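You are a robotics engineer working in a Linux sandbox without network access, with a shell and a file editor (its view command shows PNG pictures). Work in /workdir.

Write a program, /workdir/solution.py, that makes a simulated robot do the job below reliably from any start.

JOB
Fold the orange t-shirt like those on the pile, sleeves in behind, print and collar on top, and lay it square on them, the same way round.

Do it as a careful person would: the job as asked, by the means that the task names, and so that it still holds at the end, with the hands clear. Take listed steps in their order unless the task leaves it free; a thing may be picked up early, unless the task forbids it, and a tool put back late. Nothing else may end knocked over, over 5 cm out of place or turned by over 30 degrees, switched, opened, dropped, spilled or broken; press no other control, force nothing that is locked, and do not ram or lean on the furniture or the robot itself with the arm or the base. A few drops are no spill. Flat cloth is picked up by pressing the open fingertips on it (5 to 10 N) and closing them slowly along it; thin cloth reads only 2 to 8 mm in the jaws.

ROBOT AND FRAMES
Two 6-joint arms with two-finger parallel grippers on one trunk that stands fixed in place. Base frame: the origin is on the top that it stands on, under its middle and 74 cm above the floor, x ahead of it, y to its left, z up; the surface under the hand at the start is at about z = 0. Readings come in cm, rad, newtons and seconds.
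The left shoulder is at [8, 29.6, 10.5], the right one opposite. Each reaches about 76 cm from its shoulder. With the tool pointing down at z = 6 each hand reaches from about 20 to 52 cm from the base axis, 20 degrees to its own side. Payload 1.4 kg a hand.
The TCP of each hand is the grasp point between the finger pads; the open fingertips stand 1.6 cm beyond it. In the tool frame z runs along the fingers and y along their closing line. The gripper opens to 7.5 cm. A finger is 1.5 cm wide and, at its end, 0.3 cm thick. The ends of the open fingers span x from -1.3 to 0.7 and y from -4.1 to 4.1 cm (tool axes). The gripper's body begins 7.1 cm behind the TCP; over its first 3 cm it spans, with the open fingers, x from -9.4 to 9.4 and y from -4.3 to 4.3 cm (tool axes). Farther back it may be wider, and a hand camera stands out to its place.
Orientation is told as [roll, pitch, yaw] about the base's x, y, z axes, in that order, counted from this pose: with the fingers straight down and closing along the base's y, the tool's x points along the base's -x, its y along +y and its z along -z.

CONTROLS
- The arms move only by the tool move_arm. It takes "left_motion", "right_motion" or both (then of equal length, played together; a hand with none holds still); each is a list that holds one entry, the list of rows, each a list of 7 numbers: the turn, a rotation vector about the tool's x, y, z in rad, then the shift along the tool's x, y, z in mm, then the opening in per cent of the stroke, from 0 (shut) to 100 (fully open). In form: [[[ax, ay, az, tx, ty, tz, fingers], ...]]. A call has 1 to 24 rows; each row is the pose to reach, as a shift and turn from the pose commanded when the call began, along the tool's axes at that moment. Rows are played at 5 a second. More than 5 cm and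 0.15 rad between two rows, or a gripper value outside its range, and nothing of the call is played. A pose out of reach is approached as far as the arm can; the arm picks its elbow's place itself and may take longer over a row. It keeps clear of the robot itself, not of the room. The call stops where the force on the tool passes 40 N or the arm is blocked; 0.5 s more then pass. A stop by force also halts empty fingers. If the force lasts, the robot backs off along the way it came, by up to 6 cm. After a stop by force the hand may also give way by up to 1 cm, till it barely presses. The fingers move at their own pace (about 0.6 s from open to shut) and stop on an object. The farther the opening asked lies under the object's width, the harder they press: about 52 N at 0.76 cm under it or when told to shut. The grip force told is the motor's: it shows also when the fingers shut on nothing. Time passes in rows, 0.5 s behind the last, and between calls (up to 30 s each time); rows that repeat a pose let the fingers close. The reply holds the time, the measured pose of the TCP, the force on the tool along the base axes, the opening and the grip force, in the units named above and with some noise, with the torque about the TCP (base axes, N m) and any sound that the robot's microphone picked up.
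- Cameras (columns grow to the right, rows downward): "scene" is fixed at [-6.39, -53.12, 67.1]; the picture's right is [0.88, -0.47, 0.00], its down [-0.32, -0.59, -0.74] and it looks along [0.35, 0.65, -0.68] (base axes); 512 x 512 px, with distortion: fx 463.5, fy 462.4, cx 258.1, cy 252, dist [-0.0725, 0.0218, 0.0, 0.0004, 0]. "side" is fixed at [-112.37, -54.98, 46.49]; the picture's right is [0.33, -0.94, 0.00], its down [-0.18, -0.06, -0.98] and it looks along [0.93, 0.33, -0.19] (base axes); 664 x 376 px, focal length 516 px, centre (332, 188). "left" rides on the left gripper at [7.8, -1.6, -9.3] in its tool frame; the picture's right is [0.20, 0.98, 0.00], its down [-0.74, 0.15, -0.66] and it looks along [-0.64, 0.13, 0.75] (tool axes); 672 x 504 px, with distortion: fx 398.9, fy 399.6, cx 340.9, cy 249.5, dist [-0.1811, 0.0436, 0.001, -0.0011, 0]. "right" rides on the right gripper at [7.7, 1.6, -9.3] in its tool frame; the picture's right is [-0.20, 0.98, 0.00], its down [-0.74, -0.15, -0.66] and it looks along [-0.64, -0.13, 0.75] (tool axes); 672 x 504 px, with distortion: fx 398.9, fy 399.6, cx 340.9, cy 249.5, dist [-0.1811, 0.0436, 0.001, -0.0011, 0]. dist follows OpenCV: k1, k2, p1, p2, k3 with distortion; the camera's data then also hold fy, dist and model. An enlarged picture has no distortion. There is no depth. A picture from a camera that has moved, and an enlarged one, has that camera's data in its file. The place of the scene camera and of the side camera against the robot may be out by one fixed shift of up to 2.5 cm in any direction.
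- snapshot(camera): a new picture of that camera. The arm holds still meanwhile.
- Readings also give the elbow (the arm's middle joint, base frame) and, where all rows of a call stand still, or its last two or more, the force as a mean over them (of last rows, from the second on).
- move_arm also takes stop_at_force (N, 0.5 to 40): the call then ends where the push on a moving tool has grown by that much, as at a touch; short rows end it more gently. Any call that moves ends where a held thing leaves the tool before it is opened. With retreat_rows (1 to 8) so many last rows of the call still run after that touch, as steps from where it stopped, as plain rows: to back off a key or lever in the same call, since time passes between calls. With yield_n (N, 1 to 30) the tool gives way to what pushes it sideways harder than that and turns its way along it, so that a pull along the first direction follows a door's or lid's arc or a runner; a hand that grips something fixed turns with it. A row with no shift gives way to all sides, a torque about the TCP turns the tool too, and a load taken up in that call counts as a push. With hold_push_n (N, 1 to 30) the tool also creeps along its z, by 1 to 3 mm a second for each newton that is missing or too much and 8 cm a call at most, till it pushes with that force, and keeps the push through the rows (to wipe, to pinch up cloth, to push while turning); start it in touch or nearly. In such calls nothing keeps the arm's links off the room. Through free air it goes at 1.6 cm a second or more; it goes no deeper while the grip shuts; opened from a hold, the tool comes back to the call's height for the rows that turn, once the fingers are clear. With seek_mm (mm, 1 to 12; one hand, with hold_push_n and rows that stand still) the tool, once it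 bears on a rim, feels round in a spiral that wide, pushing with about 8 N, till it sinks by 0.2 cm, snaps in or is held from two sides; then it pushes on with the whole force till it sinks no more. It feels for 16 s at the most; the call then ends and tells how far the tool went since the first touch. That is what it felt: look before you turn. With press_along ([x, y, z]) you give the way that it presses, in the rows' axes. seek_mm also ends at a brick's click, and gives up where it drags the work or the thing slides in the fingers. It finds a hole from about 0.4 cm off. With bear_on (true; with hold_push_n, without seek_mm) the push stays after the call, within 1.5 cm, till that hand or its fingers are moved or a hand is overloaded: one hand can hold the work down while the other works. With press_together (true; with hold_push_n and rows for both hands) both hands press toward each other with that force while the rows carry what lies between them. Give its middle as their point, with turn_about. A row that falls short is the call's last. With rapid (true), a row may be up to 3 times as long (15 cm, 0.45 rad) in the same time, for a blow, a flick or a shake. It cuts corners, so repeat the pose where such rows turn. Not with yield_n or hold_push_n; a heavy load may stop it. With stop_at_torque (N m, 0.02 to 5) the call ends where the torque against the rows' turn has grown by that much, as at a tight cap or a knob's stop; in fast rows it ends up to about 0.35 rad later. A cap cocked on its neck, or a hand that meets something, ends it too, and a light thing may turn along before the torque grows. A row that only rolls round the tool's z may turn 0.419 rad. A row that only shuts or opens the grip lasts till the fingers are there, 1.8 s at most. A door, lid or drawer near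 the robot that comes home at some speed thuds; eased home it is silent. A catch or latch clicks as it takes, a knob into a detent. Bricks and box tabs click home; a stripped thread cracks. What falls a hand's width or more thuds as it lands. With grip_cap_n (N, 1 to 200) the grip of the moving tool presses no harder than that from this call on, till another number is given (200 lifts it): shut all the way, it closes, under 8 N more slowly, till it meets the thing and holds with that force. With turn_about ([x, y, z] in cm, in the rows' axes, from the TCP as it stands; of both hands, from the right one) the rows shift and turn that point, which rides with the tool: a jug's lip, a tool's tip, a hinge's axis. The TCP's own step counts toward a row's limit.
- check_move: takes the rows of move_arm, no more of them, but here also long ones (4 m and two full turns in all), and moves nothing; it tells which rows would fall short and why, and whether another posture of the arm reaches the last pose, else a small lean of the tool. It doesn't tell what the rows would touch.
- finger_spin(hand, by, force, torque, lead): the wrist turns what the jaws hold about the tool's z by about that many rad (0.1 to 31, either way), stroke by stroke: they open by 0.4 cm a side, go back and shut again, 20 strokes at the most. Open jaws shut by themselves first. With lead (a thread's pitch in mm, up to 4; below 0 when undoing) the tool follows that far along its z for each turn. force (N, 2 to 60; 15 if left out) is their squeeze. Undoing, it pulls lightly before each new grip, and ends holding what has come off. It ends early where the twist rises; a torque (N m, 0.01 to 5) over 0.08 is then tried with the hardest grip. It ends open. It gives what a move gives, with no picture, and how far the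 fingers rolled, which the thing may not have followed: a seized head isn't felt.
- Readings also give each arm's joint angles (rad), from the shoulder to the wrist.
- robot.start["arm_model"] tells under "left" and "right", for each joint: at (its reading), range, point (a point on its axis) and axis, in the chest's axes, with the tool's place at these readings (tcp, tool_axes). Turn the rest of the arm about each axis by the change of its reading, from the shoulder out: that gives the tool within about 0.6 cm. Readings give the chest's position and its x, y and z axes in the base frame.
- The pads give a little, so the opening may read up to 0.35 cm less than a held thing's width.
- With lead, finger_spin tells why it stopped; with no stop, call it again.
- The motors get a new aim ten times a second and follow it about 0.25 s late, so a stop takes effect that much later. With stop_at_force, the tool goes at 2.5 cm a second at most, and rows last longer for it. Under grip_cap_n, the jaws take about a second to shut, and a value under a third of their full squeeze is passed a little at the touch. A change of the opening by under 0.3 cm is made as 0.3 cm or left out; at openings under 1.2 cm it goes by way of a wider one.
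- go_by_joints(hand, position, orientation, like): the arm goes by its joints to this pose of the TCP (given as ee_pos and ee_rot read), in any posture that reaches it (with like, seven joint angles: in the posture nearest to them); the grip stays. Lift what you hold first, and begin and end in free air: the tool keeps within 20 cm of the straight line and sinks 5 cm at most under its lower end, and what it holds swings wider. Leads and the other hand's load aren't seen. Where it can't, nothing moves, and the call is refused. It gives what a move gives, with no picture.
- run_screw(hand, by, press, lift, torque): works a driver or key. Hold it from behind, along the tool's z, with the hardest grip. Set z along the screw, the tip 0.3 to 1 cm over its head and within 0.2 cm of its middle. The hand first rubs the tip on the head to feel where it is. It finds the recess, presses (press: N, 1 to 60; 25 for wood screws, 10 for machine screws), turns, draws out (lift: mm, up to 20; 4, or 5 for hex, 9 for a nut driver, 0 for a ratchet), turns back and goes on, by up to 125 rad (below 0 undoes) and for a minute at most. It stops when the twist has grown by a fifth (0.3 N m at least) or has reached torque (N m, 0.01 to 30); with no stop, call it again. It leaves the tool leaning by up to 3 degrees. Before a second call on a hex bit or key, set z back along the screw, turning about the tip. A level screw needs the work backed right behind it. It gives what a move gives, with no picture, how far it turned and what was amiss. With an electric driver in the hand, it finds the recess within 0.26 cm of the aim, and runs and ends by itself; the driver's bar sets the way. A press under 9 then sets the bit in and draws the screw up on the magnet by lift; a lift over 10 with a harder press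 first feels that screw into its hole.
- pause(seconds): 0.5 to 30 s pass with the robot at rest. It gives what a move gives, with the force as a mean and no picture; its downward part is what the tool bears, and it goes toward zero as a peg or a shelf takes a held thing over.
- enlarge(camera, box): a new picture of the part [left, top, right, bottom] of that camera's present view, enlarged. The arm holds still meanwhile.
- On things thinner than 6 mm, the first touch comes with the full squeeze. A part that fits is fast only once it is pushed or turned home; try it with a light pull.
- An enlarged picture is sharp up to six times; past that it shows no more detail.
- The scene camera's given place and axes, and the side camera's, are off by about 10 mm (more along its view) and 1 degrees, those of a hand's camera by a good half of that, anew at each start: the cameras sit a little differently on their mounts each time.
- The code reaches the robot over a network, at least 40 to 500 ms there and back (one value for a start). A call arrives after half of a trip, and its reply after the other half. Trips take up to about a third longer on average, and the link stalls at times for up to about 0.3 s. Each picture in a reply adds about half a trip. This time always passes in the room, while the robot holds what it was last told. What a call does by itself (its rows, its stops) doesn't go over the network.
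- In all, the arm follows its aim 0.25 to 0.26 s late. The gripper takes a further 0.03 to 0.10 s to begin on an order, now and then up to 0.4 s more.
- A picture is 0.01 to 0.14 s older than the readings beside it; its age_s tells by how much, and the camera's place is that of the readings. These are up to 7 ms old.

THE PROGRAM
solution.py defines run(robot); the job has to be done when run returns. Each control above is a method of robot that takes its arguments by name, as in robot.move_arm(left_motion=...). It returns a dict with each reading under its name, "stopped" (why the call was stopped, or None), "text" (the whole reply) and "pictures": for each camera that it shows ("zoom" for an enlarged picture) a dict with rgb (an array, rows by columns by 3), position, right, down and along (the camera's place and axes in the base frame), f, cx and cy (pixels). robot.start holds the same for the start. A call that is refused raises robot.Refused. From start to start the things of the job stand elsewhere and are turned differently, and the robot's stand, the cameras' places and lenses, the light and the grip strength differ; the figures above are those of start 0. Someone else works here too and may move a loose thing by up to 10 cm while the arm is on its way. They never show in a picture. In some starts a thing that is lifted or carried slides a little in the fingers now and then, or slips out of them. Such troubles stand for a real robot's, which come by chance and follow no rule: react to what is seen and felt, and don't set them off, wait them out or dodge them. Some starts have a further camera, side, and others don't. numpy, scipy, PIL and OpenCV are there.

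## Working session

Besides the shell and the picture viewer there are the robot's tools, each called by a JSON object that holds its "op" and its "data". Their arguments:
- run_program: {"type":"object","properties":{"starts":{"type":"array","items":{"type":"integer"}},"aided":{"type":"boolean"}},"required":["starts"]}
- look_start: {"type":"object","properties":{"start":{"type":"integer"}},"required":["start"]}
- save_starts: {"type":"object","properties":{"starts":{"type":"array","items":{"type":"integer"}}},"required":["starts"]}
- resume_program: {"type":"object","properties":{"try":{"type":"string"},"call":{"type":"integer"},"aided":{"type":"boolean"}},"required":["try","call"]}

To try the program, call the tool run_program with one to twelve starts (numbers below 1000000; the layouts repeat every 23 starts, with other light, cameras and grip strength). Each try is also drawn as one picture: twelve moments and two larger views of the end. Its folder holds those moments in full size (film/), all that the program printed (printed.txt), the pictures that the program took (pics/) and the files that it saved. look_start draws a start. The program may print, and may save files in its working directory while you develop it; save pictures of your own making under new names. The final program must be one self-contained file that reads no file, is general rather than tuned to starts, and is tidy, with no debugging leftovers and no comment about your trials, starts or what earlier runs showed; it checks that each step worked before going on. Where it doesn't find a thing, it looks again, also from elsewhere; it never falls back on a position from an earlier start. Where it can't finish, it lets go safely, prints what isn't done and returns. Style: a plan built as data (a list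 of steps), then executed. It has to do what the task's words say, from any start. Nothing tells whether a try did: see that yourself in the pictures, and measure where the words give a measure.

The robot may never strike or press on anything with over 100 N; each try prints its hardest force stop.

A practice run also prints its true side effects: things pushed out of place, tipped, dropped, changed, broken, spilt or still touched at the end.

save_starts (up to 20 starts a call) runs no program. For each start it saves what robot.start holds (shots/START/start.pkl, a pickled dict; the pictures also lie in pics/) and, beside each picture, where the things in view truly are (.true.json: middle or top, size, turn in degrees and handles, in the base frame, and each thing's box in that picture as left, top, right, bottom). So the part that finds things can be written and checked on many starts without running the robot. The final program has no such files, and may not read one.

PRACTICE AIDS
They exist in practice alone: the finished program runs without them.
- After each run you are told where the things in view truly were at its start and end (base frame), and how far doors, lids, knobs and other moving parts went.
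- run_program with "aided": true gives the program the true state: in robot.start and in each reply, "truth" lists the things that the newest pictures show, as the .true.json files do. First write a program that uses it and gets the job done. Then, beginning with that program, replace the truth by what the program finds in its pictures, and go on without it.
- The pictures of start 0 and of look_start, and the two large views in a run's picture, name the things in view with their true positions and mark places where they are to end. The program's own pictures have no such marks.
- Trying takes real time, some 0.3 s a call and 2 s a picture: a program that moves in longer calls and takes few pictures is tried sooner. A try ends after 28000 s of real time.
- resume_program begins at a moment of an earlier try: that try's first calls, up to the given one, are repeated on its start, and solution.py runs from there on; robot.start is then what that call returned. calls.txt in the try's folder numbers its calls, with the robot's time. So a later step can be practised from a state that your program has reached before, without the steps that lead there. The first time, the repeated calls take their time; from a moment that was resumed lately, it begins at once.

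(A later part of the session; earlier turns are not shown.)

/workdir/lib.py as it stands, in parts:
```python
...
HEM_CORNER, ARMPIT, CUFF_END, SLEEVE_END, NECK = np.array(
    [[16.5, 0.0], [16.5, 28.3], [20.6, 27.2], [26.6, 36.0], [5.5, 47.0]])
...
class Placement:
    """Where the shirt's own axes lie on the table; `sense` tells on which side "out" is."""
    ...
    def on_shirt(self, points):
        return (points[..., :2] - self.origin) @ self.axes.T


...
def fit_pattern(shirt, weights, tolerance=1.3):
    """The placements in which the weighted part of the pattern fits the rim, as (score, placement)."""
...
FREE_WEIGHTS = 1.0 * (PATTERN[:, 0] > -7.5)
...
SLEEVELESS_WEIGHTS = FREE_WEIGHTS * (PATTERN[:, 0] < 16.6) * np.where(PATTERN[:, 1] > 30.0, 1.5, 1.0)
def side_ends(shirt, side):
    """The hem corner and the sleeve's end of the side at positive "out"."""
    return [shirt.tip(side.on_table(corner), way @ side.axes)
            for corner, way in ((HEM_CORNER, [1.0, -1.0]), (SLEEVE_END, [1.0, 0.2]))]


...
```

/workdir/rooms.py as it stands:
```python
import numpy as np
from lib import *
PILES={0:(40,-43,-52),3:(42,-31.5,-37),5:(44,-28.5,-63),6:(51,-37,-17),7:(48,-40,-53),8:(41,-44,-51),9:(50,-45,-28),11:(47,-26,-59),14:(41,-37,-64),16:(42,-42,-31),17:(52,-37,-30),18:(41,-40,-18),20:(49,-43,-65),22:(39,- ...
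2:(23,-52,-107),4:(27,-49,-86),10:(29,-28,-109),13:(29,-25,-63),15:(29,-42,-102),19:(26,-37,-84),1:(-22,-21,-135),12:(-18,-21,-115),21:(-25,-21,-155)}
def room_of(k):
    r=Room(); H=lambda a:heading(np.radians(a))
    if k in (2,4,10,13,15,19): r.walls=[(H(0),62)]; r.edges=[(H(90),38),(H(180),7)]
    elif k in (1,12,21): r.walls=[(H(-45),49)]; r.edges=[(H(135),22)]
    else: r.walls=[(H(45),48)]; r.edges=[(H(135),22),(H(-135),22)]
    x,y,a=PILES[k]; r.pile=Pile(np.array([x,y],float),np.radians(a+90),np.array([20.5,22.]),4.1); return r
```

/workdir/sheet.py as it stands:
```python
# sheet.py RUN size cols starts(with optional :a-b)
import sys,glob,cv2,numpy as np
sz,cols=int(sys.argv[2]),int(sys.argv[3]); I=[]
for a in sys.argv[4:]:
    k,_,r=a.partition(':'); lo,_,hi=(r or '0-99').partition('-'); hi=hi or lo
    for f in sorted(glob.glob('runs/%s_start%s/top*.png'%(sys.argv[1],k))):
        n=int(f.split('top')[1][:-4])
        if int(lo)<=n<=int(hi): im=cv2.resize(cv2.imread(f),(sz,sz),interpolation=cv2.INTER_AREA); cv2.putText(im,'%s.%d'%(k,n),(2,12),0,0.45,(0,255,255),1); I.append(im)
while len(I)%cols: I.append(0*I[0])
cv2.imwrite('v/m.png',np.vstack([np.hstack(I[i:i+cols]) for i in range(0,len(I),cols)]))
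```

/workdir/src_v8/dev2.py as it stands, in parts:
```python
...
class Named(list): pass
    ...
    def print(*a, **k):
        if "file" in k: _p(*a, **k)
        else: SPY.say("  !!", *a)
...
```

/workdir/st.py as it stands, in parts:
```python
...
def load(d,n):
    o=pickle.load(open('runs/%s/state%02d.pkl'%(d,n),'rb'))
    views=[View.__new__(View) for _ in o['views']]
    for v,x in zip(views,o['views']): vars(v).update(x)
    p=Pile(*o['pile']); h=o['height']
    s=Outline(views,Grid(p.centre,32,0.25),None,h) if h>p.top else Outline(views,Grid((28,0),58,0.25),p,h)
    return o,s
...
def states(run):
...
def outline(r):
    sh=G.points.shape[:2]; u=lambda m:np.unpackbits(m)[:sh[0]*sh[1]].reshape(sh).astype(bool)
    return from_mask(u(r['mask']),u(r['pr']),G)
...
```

```bash
cd /workdir && cat > u29.py <<'E'
import pickle,sys,glob,numpy as np
for d in sorted(glob.glob('runs/%s_start*'%sys.argv[1])):
    f=open(d+'/log.pkl','rb'); n=-1; last=None; out=[]; look=''
    while True:
        try: name,k,r,tag=pickle.load(f)
        except EOFError: break
        n+=1
        if tag.startswith('look'): look=tag
        P=[t for t in r.get('truth') or [] if 'yaw' in t and t['centre'][2]>2]
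        if P:
            v=np.array([*P[0]['centre'][:2],P[0]['yaw']/5])
            if last is None or np.abs(v-last).max()>0.35: out.append('#%d(prev %s) %s %s %.0f'%(n,seen if last is not None else '',look,v[:2],5*v[2])); last=v
            seen=n
    if len(out)>1: print(d,*out,sep='\n   ')
E
python u29.py 042; grep -h "pile \[" runs/042_start*/brief.txt | cut -c1-110
```

```text
runs/042_start418
   #0(prev )  [ 27.2 -49.5] -86
   #361(prev 360) look17 [ 27.3 -49.1] -85
runs/042_start419
   #0(prev )  [ 44.2 -28.5] -63
   #191(prev 190) look5 [ 44.5 -29. ] -59
   #192(prev 191) look5 [ 44.8 -28.8] -61
   #248(prev 245) look9 [ 46.1 -28. ] -63
   #265(prev 264) look10 [ 57.7 -29. ] -107
   #281(prev 280) look11 [ 58.  -29.4] -110
   #285(prev 284) look11 [ 58.4 -30.1] -109
runs/042_start420
   #0(prev )  [ 51.2 -37.1] -17
   #496(prev 495) look27 [ 51.3 -38.5] -23
   pile [-19.3 -19.8] -107.0 [20.6 22.3] 4.0 true ([-19.2, -19.8], -105.0) ([-19.3, -19.3], -107.0)
   pile [-19.6 -19.8] -106.5 [20.6 22.3] 4.0 true ([-19.2, -19.8], -105.0) ([-19.3, -19.3], -107.0)
   pile [-19.5 -19.8] -108.5 [20.5 22.2] 4.0 true ([-19.2, -19.8], -105.0) ([-19.3, -19.3], -107.0)
   pile [ 22.8 -52.4] -109.0 [20.5 22.8] 4.0 true ([23.3, -51.9], -107.0) ([23.2, -51.6], -109.0)
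   pile [ 22.9 -52.4] -108.5 [20.4 22.7] 4.0 true ([23.3, -51.9], -107.0) ([23.2, -51.6], -109.0)
   pile [ 22.8 -52.4] -108.0 [20.4 22.7] 4.0 true ([23.3, -51.9], -107.0) ([23.2, -51.6], -109.0)
   pile [ 43.  -31.2] -38.0 [20.3 22.4] 4.0 true ([42.2, -31.5], -37.0) ([41.6, -30.8], -39.0)
   pile [ 42.8 -31.3] -40.0 [20.5 22.2] 4.0 true ([42.2, -31.5], -37.0) ([41.6, -30.8], -39.0)
   pile [ 43.  -31.2] -39.5 [20.5 22.2] 4.0 true ([42.2, -31.5], -37.0) ([41.6, -30.8], -39.0)
   pile [ 28.9 -49.8] -88.5 [20.3 22.6] 4.0 true ([27.2, -49.5], -86.0) ([27.2, -49.0], -89.0)
   pile [ 29.  -49.8] -87.5 [20.2 22.8] 4.0 true ([27.2, -49.5], -86.0) ([27.2, -49.0], -89.0)
   pile [ 29.1 -49.8] -86.5 [20.1 22.6] 4.0 true ([27.3, -49.1], -85.0) ([27.4, -48.5], -88.0)
   pile [ 43.9 -29. ] -64.5 [19.9 21.4] 4.0 true ([44.2, -28.5], -63.0) ([43.9, -28.3], -65.0)
   pile [ 52.3 -37.1] -17.0 [20.4 21.8] 4.0 true ([51.2, -37.1], -17.0) ([50.8, -37.2], -19.0)
   pile [ 49.3 -45.5] -32.0 [20.7 22.3] 4.0 true ([50.5, -45.1], -28.0) ([49.7, -44.6], -31.0)
   pile [ 28.3 -28.1] -113.0 [20.3 22.2] 4.0 true ([29.3, -27.9], -109.0) ([29.1, -27.5], -111.0)
   pile [ 28.  -28.1] -112.0 [20.2 22.4] 4.0 true ([29.3, -27.9], -109.0) ([29.1, -27.5], -111.0)
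   pile [ 28.3 -27.9] -111.5 [20. 22.] 4.0 true ([29.3, -27.9], -109.0)
   pile [ 28. -28.] -111.5 [20.2 22.4] 4.0 true ([29.3, -27.9], -109.0) ([29.1, -27.5], -111.0)
   pile [-19.6 -14.8] -123.5 [20.9 22.8] 4.0 true ([-18.5, -15.6], -121.0) ([-17.8, -14.9], -124.0)
   pile [-19.2 -15.2] -124.5 [20.9 22.3] 4.0 true ([-18.5, -15.6], -121.0) ([-17.8, -14.9], -124.0)
   pile [-19.3 -15.3] -123.5 [21.1 22.3] 4.0 true ([-18.5, -15.6], -121.0) ([-17.8, -14.9], -124.0)
   pile [-19.6 -14.8] -124.0 [21.  22.8] 4.0 true ([-18.5, -15.6], -121.0) ([-17.8, -14.9], -124.0)
   pile [ 50.9 -38.2] -35.0 [20.5 21.4] 4.0 true ([52.3, -37.1], -30.0) ([51.6, -36.5], -33.0)
   pile [ 41.2 -38.9] -16.5 [20.6 22.3] 4.0 true ([40.6, -39.7], -18.0) ([40.2, -39.7], -21.0)
   pile [-15.6 -16.7] -124.0 [20.8 22.1] 4.0 true ([-15.2, -16.7], -122.0) ([-14.6, -16.0], -124.0)
```

```bash
cd /workdir && sed -i 's/1:(-22,-21,-135),12:(-18,-21,-115),21:(-25,-21,-155)/1:(-19.2,-19.8,-106),12:(-19,-15.2,-123),21:(-15.4,-16.7,-123)/' rooms.py; sed -n '/^LOOK 8 /,/^LOOK 11 /p' runs/042_start419/dev.txt | grep -v "snap\|paus" | cut -c1-190 | sed -E 's/real=[0-9]+ //' | head -34; rm -f v/m.png; python sheet.py 042 300 4 419:4-11
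```

```text
LOOK 8 @227 t=383 cpu=39 area 1246 print 0 views 4
   ok is_half_open [ 19.5 -21.9] 40 [8.9 8.5]
  > side_fold/fold [ 19.5 -21.9] 40 1 cost 0.4 after 1 R[11.1 -8.8] L[29.8 19.7]
   turn/miss/lean -24/15/0 -9/1/4
#230 work move t=390.0 L15(29.4,19.8,8.6) e(0.4,-0.1,-0.4) F(4.4,-1.7,1.8) w3.92 R15(10.9,-9.0,8.4) e(0.1,0.7,-0.5) F(2.1,3.2,1.6) w3.89
#231 work move t=391.2 L2(29.8,19.7,3.9) e(-0.1,-0.0,-0.1) F(0.3,0.4,2.1) w3.92 R2(11.0,-8.8,3.7) e(-0.1,-0.0,-0.3) F(0.7,0.8,1.5) w3.89
#232 work move t=392.2 R1(11.3,-8.3,3.6) e(0.2,0.4,-0.4) F(-0.6,3.7,0.4) w3.89
#233 work move t=393.6 L3(29.7,19.7,-0.2) e(0.2,-0.3,0.3) F(0.1,-0.9,7.5) w3.89 R3(11.2,-8.7,0.3) e(-0.0,0.1,0.8) F(-3.6,1.0,10.2) w3.86
#234 work move t=395.7 L7(31.3,18.7,-0.2) e(1.0,-0.5,0.6) F(-5.4,3.9,3.8) w0.22 R7(12.1,-9.3,0.3) e(-0.2,0.5,1.0) F(-2.4,4.8,10.4) w0.28
#235 work move t=396.8 L1(31.9,18.4,1.4) e(1.0,-0.3,-0.6) F(0.7,2.1,-2.6) w0.22 R1(12.4,-8.9,1.7) e(0.2,0.7,-0.3) F(-0.3,1.1,-3.3) w0.28
   widths 0.28 0.22
#236 work move t=400.3 L14(48.7,-0.2,1.6) e(0.3,-0.1,0.3) F(-9.5,8.3,-1.6) w0.22 R14(17.5,-15.3,1.2) e(0.3,0.4,-0.1) F(-4.2,-0.6,-0.1) w0.25
#237 work move t=401.9 L1(48.9,-0.2,1.7) e(0.5,-0.1,0.4) F(3.8,-3.8,1.3) w2.52 R1(17.6,-15.3,1.2) e(0.4,0.4,-0.1) F(-3.2,0.9,1.0) w2.46
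#238 work move t=403.6 L4(51.2,-3.4,5.9) e(0.9,-0.3,-1.4) F(2.4,-0.6,-3.0) w2.52 R4(19.7,-18.2,7.0) e(0.7,0.5,-0.3) F(-0.7,1.1,-3.1) w2.46
#239 look9 move t=406.2 L8(26.7,1.9,34.5) e(0.6,-0.1,0.4) F(0.1,-1.5,3.3) w7.5 R8(33.6,-9.2,32.4) e(0.2,-0.0,0.3) F(-0.7,2.8,-1.7) w7.48
LOOK 9 @240 t=408 cpu=41 area 864 print 0 views 2
   ok is_strip [ 19.3 -21.9] 42 [18.6 46.7]
   packet [18.6 46.7] fill 1.00 beyond 1.5
  > drag/here_or_elsewhere [ 19.3 -21.9] 41 1 [58.5 -7.5] 166 1 cost 1.4 after 25 R[ 28.2 -25.9] L[43.8 10.4]
   turn/miss/lean 125/10/12 125/-2/24
#243 work move t=423.7 L18(43.2,10.9,8.5) e(-0.1,0.1,-0.4) F(0.8,0.1,0.6) w3.98 R18(27.5,-25.7,9.3) e(0.4,-0.0,0.3) F(0.3,1.8,3.1) w3.98
#244 work move t=424.9 L2(43.7,10.5,4.0) e(-0.1,0.1,-0.0) F(-0.2,-1.6,2.2) w3.98 R2(28.3,-25.8,4.3) e(0.0,0.1,0.3) F(0.6,1.6,2.4) w3.98
#245 work move t=425.8 R1(28.8,-26.0,4.0) e(0.6,-0.1,0.0) F(1.4,-2.0,2.4) w3.98
#246 work move t=427.6 L4(43.8,10.3,-0.1) e(1.0,-0.1,1.5) F(-2.2,-0.1,6.1) w3.98 R4(30.7,-25.3,2.4) e(3.3,1.0,3.1) F(-6.1,-2.4,20.5) w3.95
#247 work move t=429.8 L7(44.5,9.3,-0.1) e(1.3,-0.1,2.2) F(-6.9,5.8,5.3) w0.39 R7(32.4,-25.7,2.6) e(6.3,-0.2,3.7) F(1.6,-6.6,16.5) w0.0
#248 work move t=431.0 L2(45.4,8.9,1.4) e(0.7,-0.4,-0.6) F(-1.4,0.5,-2.8) w0.39 R2(29.0,-24.8,2.2) e(1.6,0.1,0.3) F(-0.9,-1.1,-3.7) w0.0
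  !! A move had to be broken off: a pinch took too little cloth.
#249 work move t=432.1 L1(45.2,9.1,1.4) e(0.5,-0.2,-0.6) F(-0.4,-0.1,-2.6) w2.49 R1(28.0,-24.6,2.1) e(0.6,0.3,0.2) F(-3.6,0.0,-3.4) w2.49
#250 work move t=433.8 L4(44.3,8.0,9.6) e(0.7,-0.4,-0.9) F(0.4,1.8,-2.9) w2.49 R4(28.0,-25.8,10.6) e(0.8,-0.3,0.0) F(-0.1,2.9,-2.5) w2.49
#251 look10 move t=438.0 L16(30.4,0.0,43.0) e(0.5,-0.3,-0.0) F(-0.6,-1.0,-2.7) w7.5 R16(34.0,-9.6,32.1) e(0.6,-0.3,-0.0) F(-2.6,-2.6,-5.0) w7.5
#255 look10 move t=442.6 L4(34.9,-12.5,31.3) e(0.4,-0.5,0.3) F(-6.8,3.8,-8.4) w7.5 R4(38.0,-20.8,28.7) e(0.6,-0.3,0.1) F(-4.4,1.7,-5.7) w7.5
LOOK 10 @256 t=444 cpu=53 area 870 print 0 views 4
   packet [18.8 46.6] fill 0.99 beyond 1.2
   ok is_strip [ 18.9 -21.4] 40 [18.8 46.6]
```

View /workdir/v/m.png

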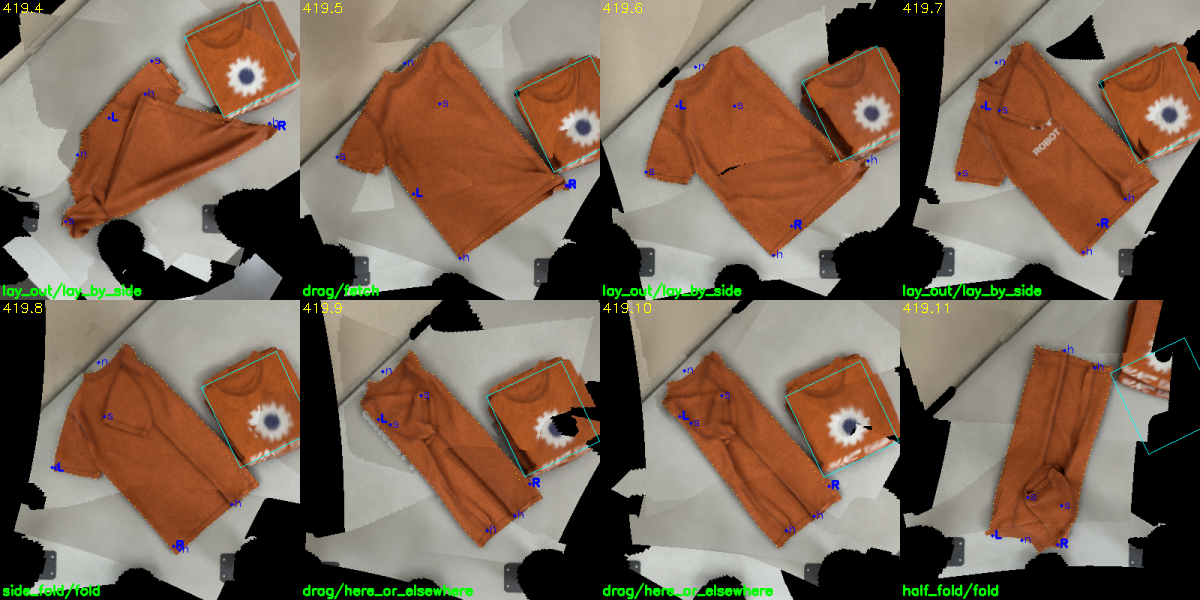

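```bash
cd /workdir && cat u12.py | cut -c1-250; cat st.py | cut -c1-250; rm -f v/m.png; python sheet.py 042 250 6 420:10-16 424:9-14 424:18-22 418:9-13
```

```text
from st import *
import sys
for r in states(sys.argv[1]):
    if not r['by'] or 'by_side' not in r['by']['name']: continue
    s=outline(r)
    if s.area<1150: continue
    score, side = fit_pattern(s, 0.25 * FREE_WEIGHTS + SLEEVELESS_WEIGHTS)[0]
    ends = side_ends(s, side); shape = Placement(side.origin, side.collar, -side.sense)
    out, up = shape.on_shirt(s.rim).T; f = (out > 3) & (up > 4) & (up < 39)
    if f.sum()<20: continue
    line = np.polyfit(up[f], out[f], 1); folds = np.polyval(line, [0,36]); t=r['truth']; oc=side.on_shirt(np.array(t['own_corners']))
    print(r['d'][9:],r['n'],'a%.0f p%.0f sc%.2f'%(s.area,s.print_area,score),'ends',np.linalg.norm(side.on_shirt(np.array(ends)) - [HEM_CORNER, SLEEVE_END], axis=1),'dev %.1f'%np.abs(out - np.polyval(line, up))[f].max(),'folds',folds,'true hem',np.so
from lib import *
import pickle,glob,re,os
np.set_printoptions(precision=1, suppress=True, linewidth=200)
def load(d,n):
    o=pickle.load(open('runs/%s/state%02d.pkl'%(d,n),'rb'))
    views=[View.__new__(View) for _ in o['views']]
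    for v,x in zip(views,o['views']): vars(v).update(x)
    p=Pile(*o['pile']); h=o['height']
    s=Outline(views,Grid(p.centre,32,0.25),None,h) if h>p.top else Outline(views,Grid((28,0),58,0.25),p,h)
    return o,s
def from_mask(mask,pr,grid):
    s=Outline.__new__(Outline); s.grid=grid; s.mask=mask; s.print=pr; s.print_area=pr.sum()*grid.cell**2; s.height=0.4
    s.area,s.centre=mask.sum()*grid.cell**2,grid.points[mask].mean(0)
    s.depth=grid.cell*(ndimage.distance_transform_edt(mask)-ndimage.distance_transform_edt(~mask))
    s.outward=-unit(np.stack(np.gradient(ndimage.gaussian_filter(s.depth,0.6/grid.cell)),-1)+1e-9)
    rim=max(cv2.findContours(mask.astype(np.uint8),cv2.RETR_EXTERNAL,cv2.CHAIN_APPROX_NONE)[0],key=len)
    s.rim=grid.points[rim[:,0,1],rim[:,0,0]]; return s
G=Grid((28,0),58,0.25)
def moves(d):
    out={}; n=None
    for l in open('runs/%s/brief.txt'%d):
        m=re.match(r'LOOK (\d+)',l)
        if m: n=int(m.group(1)); out[n]=dict(name='-',grips={},broke=False,line='')
        if l.startswith('  >'): out[n].update(name=l.split()[1],line=l,grips={h:np.array(list(map(float,p.split()))) for h,p in re.findall(r' ([LR])\[([^\]]*)\]',l)})
        if l.startswith('   PARAM'): out[n]['P']=eval(l[9:])
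        if l.startswith('  !!') and n is not None: out[n]['broke']=True
    return out
def states(run):
    f='cache/st_%s.pkl'%run
    if not os.path.exists(f):
        R=[]
        for d in sorted([os.path.basename(d) for d in glob.glob('runs/%s_start*'%run)],key=lambda d:int(d.split('start')[1])):
            M=moves(d)
            for n in M:
                if n and M[n-1]['broke'] and M[n]['broke']: continue
                if os.path.exists('runs/%s/mask%02d.pkl'%(d,n)):
                    o=pickle.load(open('runs/%s/mask%02d.pkl'%(d,n),'rb'))
                    if o['shape']==G.points.shape[:2]: R.append(dict(o,d=d,n=n,by=M.get(n-1),next=M[n]))
                    continue
                o,s=load(d,n)
                if s.grid.points.shape!=G.points.shape: continue
                R.append(dict(d=d,n=n,mask=np.packbits(s.mask),pr=np.packbits(s.print),truth=o['truth'],by=M.get(n-1),next=M[n]))
        pickle.dump(R,open(f,'wb'))
    return pickle.load(open(f,'rb'))
def outline(r):
    sh=G.points.shape[:2]; u=lambda m:np.unpackbits(m)[:sh[0]*sh[1]].reshape(sh).astype(bool)
    return from_mask(u(r['mask']),u(r['pr']),G)
def room_for(o):
    room=Room(); room.walls,room.edges=o['walls']; room.pile=Pile(*o['pile']); return room
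def thaw(x):
    if isinstance(x, tuple) and isinstance(x[0], str) and x[0] in "PF": return (Placement if x[0] == "P" else Form)(*thaw(x[1:]))
    if isinstance(x, dict): return {k: thaw(v) for k, v in x.items()}
    return type(x)(thaw(v) for v in x) if isinstance(x, (list, tuple)) else x
def job_for(d,n):
    o,s=load(d,n); job=Job.__new__(Job); job.room=room_for(o); job.shirt=s; job.random=np.random.default_rng(0); vars(job).update(thaw(o['job'])); job.o=o; return job
```

View /workdir/v/m.png

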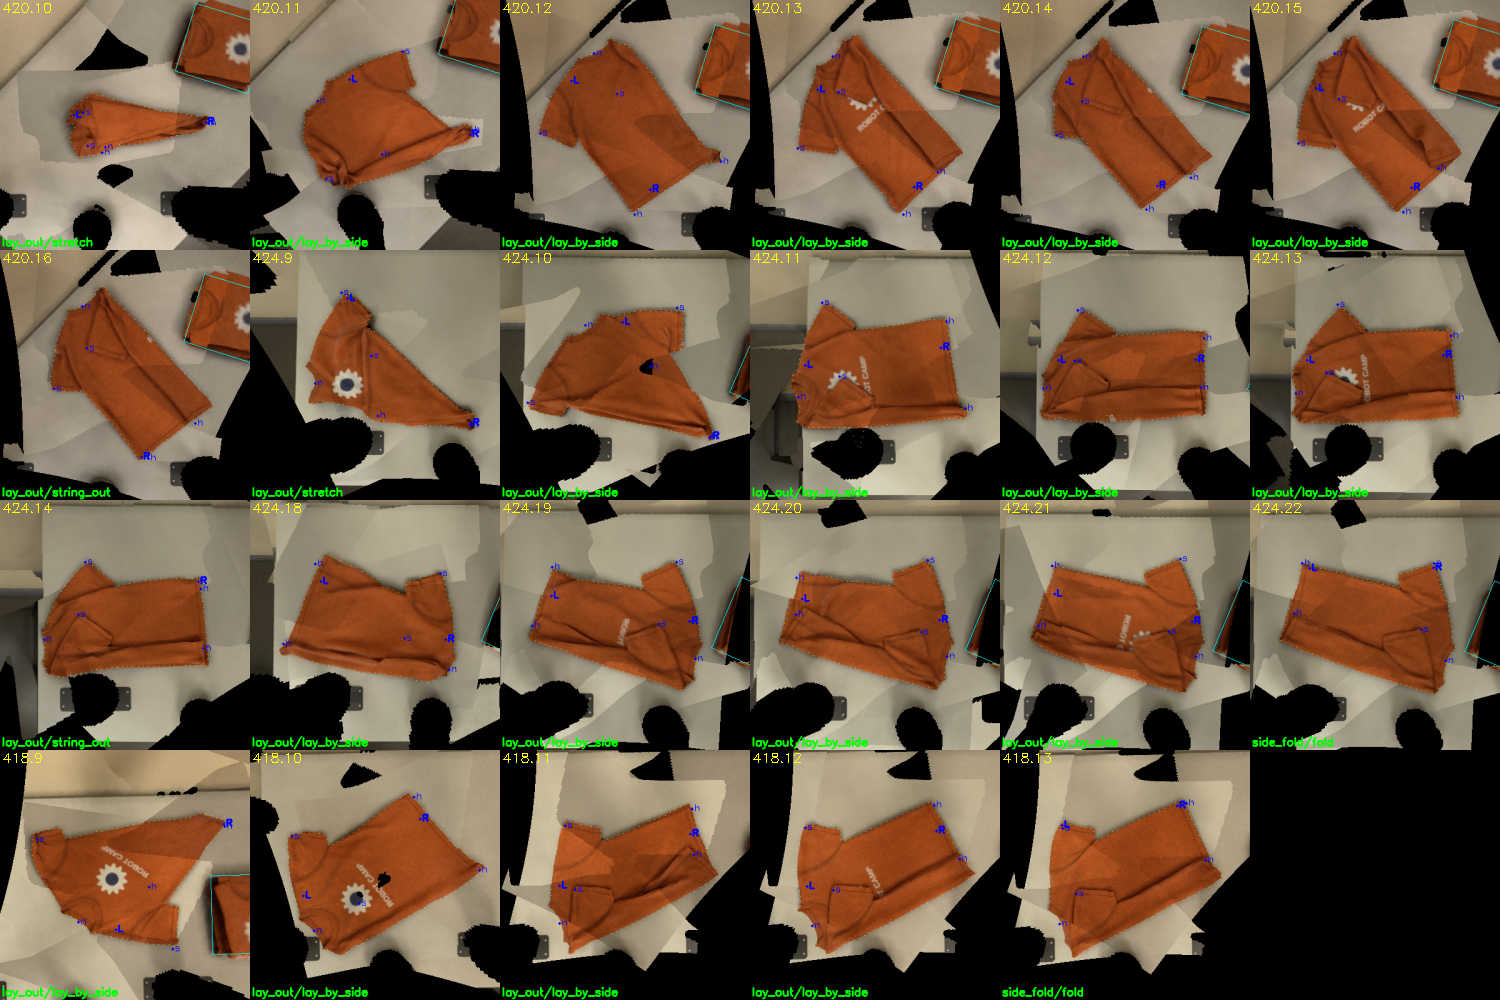

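```bash
cd /workdir && cat > u30.py <<'E'
from st import *
import sys
for r in states(sys.argv[1]):
    if not r['by'] or 'by_side' not in r['by']['name']: continue
    s=outline(r)
    if s.area<1100: continue
    score, side = fit_pattern(s, 0.25 * FREE_WEIGHTS + SLEEVELESS_WEIGHTS)[0]
    ends = side_ends(s, side); shape = Placement(side.origin, side.collar, -side.sense)
    out, up = shape.on_shirt(s.rim).T; f = (out > 3) & (up > 4) & (up < 39)
    if f.sum()<20 or ' 44.5 cost' not in r['by']['line'] or score<.72: continue
    line = np.polyfit(up[f], out[f], 1); folds = np.polyval(line, [0,36]); t=r['truth']; oc=side.on_shirt(np.array(t['own_corners']))
    print(r['d'][9:],r['n'],'a%.0f p%.0f s%.2f'%(s.area,s.print_area,score),*(side.on_shirt(np.array(ends)) - [HEM_CORNER, SLEEVE_END]),'b%.1f'%np.abs(out - np.polyval(line, up))[f].max(),'f',folds,'flap',oc[:2][oc[:2,0].argmin()],oc[2:][oc[2:,0].argmin()],'OK'*('side_fold' in r['next']['name']))
E
export OMP_NUM_THREADS=1; python u30.py 042 | tr -s ' '
```

```text
415 6 a1324 p17 s0.84 [-0.3 -0.5] [-0.8 -0.5] b0.2 f [ 8.7 10.7] flap [-2.9 1.4] [ 4.5 38.6] 
415 7 a1334 p0 s0.87 [-0.4 -0.5] [-1.1 -0.5] b0.3 f [ 8.8 10.8] flap [-0.1 0.3] [ 5.1 38. ] OK
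416 6 a1172 p10 s0.76 [-0.2 1.1] [-3.6 -3.5] b0.4 f [9.5 7.3] flap [-4.8 -1.5] [ 9.3 33.7] 
416 12 a1285 p17 s0.88 [-0.3 -1.8] [-0.9 -2.6] b0.6 f [8.6 9.5] flap [-0.8 -0.8] [ 6. 37.4] 
416 13 a1338 p0 s0.88 [-0.4 -0.1] [-1.1 -1.7] b0.2 f [ 9.6 10.5] flap [-1.5 -1. ] [ 6.9 36.2] OK
417 4 a1282 p0 s0.86 [-1. -0.1] [-0.5 0.8] b0.8 f [7.2 9.9] flap [1.5 3. ] [-6.8 35.7] OK
417 19 a1306 p31 s0.88 [0.1 0. ] [-1.5 -0.2] b0.9 f [ 7.5 10.4] flap [1.2 2.2] [ 4.2 40.5] 
417 20 a1270 p0 s0.90 [-0.4 0.6] [-1.1 -0.7] b0.6 f [9.2 8.8] flap [-1.1 0.1] [ 7.1 37.8] OK
418 11 a1251 p0 s0.86 [ 0.4 -0.5] [-1. -1.6] b0.6 f [6.3 9.4] flap [2.8 3.6] [ 6.5 39.1] 
418 12 a1339 p11 s0.85 [-0.6 0.3] [-0.9 -0.5] b0.4 f [ 9.2 10.3] flap [-2.4 -0.3] [ 5.3 36.5] 
418 13 a1353 p0 s0.87 [-0.3 -0.2] [-1.5 -1.4] b0.3 f [ 9.3 10.9] flap [-2.3 1. ] [ 4.7 38.8] OK
419 7 a1278 p17 s0.91 [ 0.1 -0.2] [-0.6 -1.5] b1.3 f [8.4 9.6] flap [-0.4 2.6] [ 7. 38.8] 
419 8 a1246 p0 s0.90 [-0.3 -0. ] [-0.6 -1.4] b1.3 f [8.9 8.5] flap [-1.7 0.7] [ 8.2 36.5] OK
419 23 a1258 p14 s0.88 [-0.4 0.1] [-0.8 -1. ] b1.2 f [8.6 8.9] flap [-3. 1.9] [ 8.5 39.3] 
419 24 a1192 p0 s0.85 [-0.8 0.6] [-2.4 -0.3] b1.5 f [8.5 7.8] flap [-1.2 1. ] [ 8.2 36.5] 
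419 25 a1211 p24 s0.86 [-0.2 0. ] [-0.9 -2.6] b1.4 f [8.2 8. ] flap [-3.2 2.7] [ 7.9 38.6] 
420 4 a1262 p11 s0.88 [-0.6 0.2] [-1.7 -3.1] b0.3 f [9.9 8.6] flap [-2.2 -0.8] [ 8.1 35.5] 
420 5 a1254 p0 s0.89 [-0.6 -0. ] [-2.7 -2.4] b0.4 f [9.9 8.7] flap [-3. -0.1] [ 5.9 36.8] OK
420 13 a1242 p27 s0.88 [0.4 0.1] [-1.1 -2.3] b0.2 f [8.8 8.6] flap [0.8 1.2] [ 5.9 37.5] 
420 14 a1145 p0 s0.85 [-0.6 0.9] [-4.7 -2.7] b0.8 f [9.5 6.9] flap [-0.8 -1.2] [ 9.8 35.6] 
420 15 a1250 p21 s0.90 [-0. 0.1] [-1.9 -2. ] b0.5 f [10.1 8.4] flap [-0.7 1.7] [ 7.2 35.7] 
420 16 a1179 p0 s0.85 [-0.1 0.7] [-3.1 -3. ] b1.1 f [10.2 7.2] flap [-2.6 -0.8] [ 8.2 35.4] 
423 7 a1263 p0 s0.81 [-0.1 -0.2] [-0.7 -2.5] b0.2 f [7.2 9.7] flap [3.7 2.3] [ 7.1 39.4] 
423 12 a1244 p0 s0.76 [-0.1 -0.4] [-2.8 -3.8] b0.3 f [ 6.4 10.8] flap [5.2 3.3] [ 5.2 41.1] 
423 27 a1180 p34 s0.76 [-0.4 -0.2] [-4.5 -1.9] b0.2 f [8. 9.2] flap [-0.8 -0. ] [ 5.4 36.3] 
423 28 a1218 p0 s0.79 [-0.2 0.1] [-4.6 -5.1] b0.4 f [10. 9.] flap [-3.1 0.4] [ 5.5 36.7] 
424 12 a1183 p0 s0.84 [-0.1 -0.1] [-3. -1.3] b1.6 f [7.8 8.1] flap [0.4 1.5] [ 9.3 37.4] 
424 13 a1235 p38 s0.85 [-0.3 0.9] [-2.3 -3.5] b0.5 f [9.4 9. ] flap [-3.5 0.2] [ 5.5 37.3] 
424 14 a1185 p0 s0.84 [-0.3 0.4] [-2.9 -3.7] b0.8 f [8.5 7.2] flap [-3.9 1.3] [ 9. 36.1] 
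424 19 a1200 p11 s0.82 [0.4 0.8] [-0.6 -1.6] b0.4 f [4.7 8.5] flap [-0.4 -1.6] [ 8. 34.] 
424 20 a1245 p0 s0.83 [-0.2 0.5] [-0.2 -1.1] b0.5 f [5.9 9. ] flap [3.6 1.4] [ 6.2 37.8] 
424 21 a1317 p23 s0.87 [-0.4 0.4] [-0.6 -1.2] b0.5 f [ 8.2 10.8] flap [-1.7 -0.1] [ 5.3 36.9] 
424 22 a1305 p0 s0.85 [-0.5 -0.4] [-0.9 -0.2] b0.4 f [ 7.8 10.1] flap [1.6 0.8] [ 6.8 37.5] OK
426 4 a1320 p0 s0.84 [0.1 0.2] [-0.9 -2.5] b0.4 f [10.1 9.7] flap [-1.2 1.9] [ 6.2 39.3] OK
426 14 a1349 p0 s0.88 [ 0.5 -0.5] [-1.8 -1.2] b0.4 f [ 9.8 11.3] flap [-1.9 1.1] [ 3.6 38.2] OK
426 21 a1295 p0 s0.90 [-0.6 -0.1] [-0.7 0.4] b0.6 f [9.4 9.6] flap [-3.1 0.1] [ 6.6 36.6] OK
431 30 a1282 p15 s0.91 [ 0. -0.4] [-1.5 -0.7] b0.4 f [8.4 9.4] flap [-0.9 0.8] [ 8.1 38.7] 
431 31 a1356 p0 s0.88 [-0.2 -0.5] [-1. -0.2] b0.3 f [ 9.9 10.6] flap [-2.6 0.4] [ 6. 37.4] OK
435 22 a1301 p0 s0.87 [ 0. -0.4] [-1.8 -2.1] b0.8 f [ 9. 10.1] flap [-2.3 2.1] [ 3.2 38.4] OK
```

```bash
cd /workdir && for s in 415 416 418 424 417; do echo == $s; grep -A200 -m1 "ok is_packet" runs/042_start$s/brief.txt | sed '/string_out/,$d' | grep -E "^  >|widths|TRUE corners|seen|packet \[|stack " | grep -v "ok is" | uniq | sed -E 's/ piles .*//; s/(> [a-z_\/]*) .*after [0-9]*/\1/' | tr -s ' ' | awk '!(/stack|seen/ && prev[$1]==look){print} /stack|seen/{prev[$1]=look} /TRUE/{look++}' | cut -c1-150; done; rm -f v/m.png; python sheet.py 042 300 5 415:12-16 416:16-20 418:16-18 417:9-10 424:26-30
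```

```text
== 415
 > drag/here_or_elsewhere R[40.2 -2.6] L[34.9 17.1]
 widths 0.19 0.29
 packet [21.5 22.1] fill 0.99 beyond 1.5 [2.1 6. ] [-0.4 19.9] crease 0.0
 packet [21.5 22.4] fill 0.98 beyond 1.2 [1.7 6.5] [-0.9 19.9] crease 0.0
 > delivery/carry L[49.7 19.5] R[44.6 0.6]
 widths 0.46 0.72
 TRUE corners [ 8.6 -9.8] [12.2 12.2] [-8.5 13.1] [-12. -4.6] neck [ 2.3 13.5] top 8.9
 stack 1.4 [ 0.2 0.3 -0.7 -0.1] [22.4 21.7] 0.0
 seen corners [10. -8.8] [-12.3 -6.7] [-10.3 15. ] [12. 12.9] marks [-1.9 -1.2] [ 1.2 12.6]
 > drag/square_up R[-23.1 -11.6]
 > drag/square_up R[-27.6 -21.8]
 widths 0.86
 TRUE corners [ 9.5 -11. ] [12.1 11.8] [-8. 12.6] [-11. -6.] neck [ 3.4 12.5] top 8.9
 stack 1.6 [ 0.3 0.2 -0.4 -0.1] [22. 22.9] 2.4
 seen corners [ 10.8 -11.2] [-11.1 -8.9] [-8.7 13.9] [13.2 11.7] marks [-0.9 -3.3] [ 2.6 10.3]
 > drag/square_up R[-21.8 -9. ]
 > drag/square_up R[-18. -10.7]
 widths 0.48
 TRUE corners [ 9.3 -11.1] [12.1 11.8] [-8.4 13. ] [-11.4 -6.9] neck [ 1.6 12. ] top 8.0
 stack 1.4 [ 0. -0.1 -0.2 -1.1] [22.6 22.8] 0.4
 seen corners [ 10.4 -10.7] [-12.2 -9.3] [-10.7 13.4] [11.9 12. ] marks [-2.2 -3.3] [0.2 9.8]
 > drag/square_up R[-25.4 -11. ]
 widths 0.7
 TRUE corners [ 9.3 -11.1] [12.2 11.8] [-8.7 13. ] [-11.2 -8.3] neck [ 1. 11.8] top 8.0
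== 416
 > delivery/carry L[53.4 -5. ] R[ 40.8 -20.2]
 packet [20.5 22.2] fill 0.99 beyond 1.4 [-1.2 6.3] [-0.2 20.1] crease 0.2
 > delivery/carry L[53. -6.1] R[ 42.7 -19.5]
 widths 0.56 0.76
 TRUE corners [8.4 7.1] [-9.9 9.2] [-13.3 -10.3] [ 5.5 -15. ] neck [-2. 7.2] top 7.9
 stack 0.8 [ 0. -0.4 -0.1 0.1] [20.4 21.9] 0.0
 seen corners [ 5.8 -14.1] [-14.4 -11.3] [-11.4 10.5] [8.8 7.6] marks [-2.6 -6.8] [-1.3 7.1]
 > drag/square_up R[ 23.7 -60. ]
 widths 0.68
 TRUE corners [9.9 9.3] [-11. 8.3] [-12.1 -10.2] [ 8.2 -13. ] neck [0.2 8.9] top 8.1
 stack 1.0 [-0.1 0.1 0.1 0.4] [20.8 21.6] 0.7
 seen corners [ 8.8 -12. ] [-11.9 -10.1] [-10. 11.4] [10.7 9.5] marks [ 0.3 -4.8] [0.8 8.8]
 > drag/square_up R[ 19.1 -60.2]
 widths 0.68
 TRUE corners [9.8 9.8] [-11.1 8.3] [-11.4 -10.5] [ 9. -12.4] neck [0.2 9. ] top 8.1
== 418
 > delivery/carry L[53.4 -4.5] R[ 41.5 -19.5]
 packet [20.7 22.8] fill 0.96 beyond 1.1 [-0.4 8.4] [ 0.1 21.9] crease 0.0
 > delivery/carry L[53.3 -5.3] R[ 42.5 -19.3]
 widths 0.69 0.57
 TRUE corners [ 9.2 -12.7] [10.6 9.3] [-8.9 8.4] [-10.2 -9.4] neck [ 0.4 10.1] top 8.4
 stack 1.5 [ 0.3 0.1 -0. -0.1] [20.7 21.6] 0.0
 seen corners [ 10.3 -10.8] [-10.4 -11. ] [-10.6 10.6] [10.1 10.8] marks [ 0.4 -3.9] [-0.4 9.9]
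== 424
 > drag/here_or_elsewhere R[37.1 14. ] L[24.3 36.7]
 widths 0.36 0.42
 packet [21.7 21.3] fill 1.00 beyond 1.5 [-0.5 6.2] [ 0.4 20.3] crease 0.0
 packet [21.4 21.6] fill 0.98 beyond 1.4 [0.5 6.9] [ 0.2 20.5] crease 0.0
 > delivery/carry L[35. 27.9] R[39.8 8.8]
 packet [21.1 21.8] fill 0.98 beyond 1.4 [0.5 6.9] [-0.2 20.7] crease 0.0
 > delivery/carry L[35.1 27.4] R[39.8 10.5]
 widths 0.78 0.51
 TRUE corners [ 9.7 10.2] [-11. 8.] [ -7.5 -12.9] [ 11.7 -11.4] neck [-0.5 10.4] top 7.9
 stack 1.1 [-0.4 -0.3 -0.6 -0.1] [21.3 22.1] 0.0
 seen corners [13.4 -9.4] [ -7.6 -13.4] [-11.8 8.3] [ 9.2 12.3] marks [ 0.6 -3.9] [-1.3 10. ]
 > drag/square_up R[ 32.2 -19.9]
 widths 0.48
 TRUE corners [ 9.4 10.6] [-10.4 10.3] [ -8. -11.5] [ 10.7 -10.6] neck [-0.4 11.5] top 8.7
 stack 1.0 [-1. -0.2 -0.5 -0.1] [21.1 22.1] 0.0
 seen corners [12.3 -9.2] [ -8.7 -11.9] [-11.5 10. ] [ 9.4 12.7] marks [-0.3 -2.2] [-1.1 11.1]
 > drag/square_up R[ 20. -20.9]
 widths 0.75
 TRUE corners [8.8 9.8] [-10.9 9.2] [ -9.5 -12.4] [ 9.3 -12. ] neck [-0.5 11. ] top 8.0
== 417
 > drag/here_or_elsewhere R[39.3 -3.5] L[27.5 10.9]
 widths 0.36 0.41
 packet [20.4 21.8] fill 0.99 beyond 1.6 [-1.1 5.9] [-0.7 19.9] crease 0.6
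 > delivery/carry L[37.5 14.4] R[45.9 -2.1]
 packet [20.3 21.4] fill 0.99 beyond 1.9 [-1.1 5.8] [-0.9 20.7] crease 2.4
 packet [20.4 21.3] fill 0.99 beyond 1.9 [-1.1 5.8] [-0.7 20.8] crease 2.3
```

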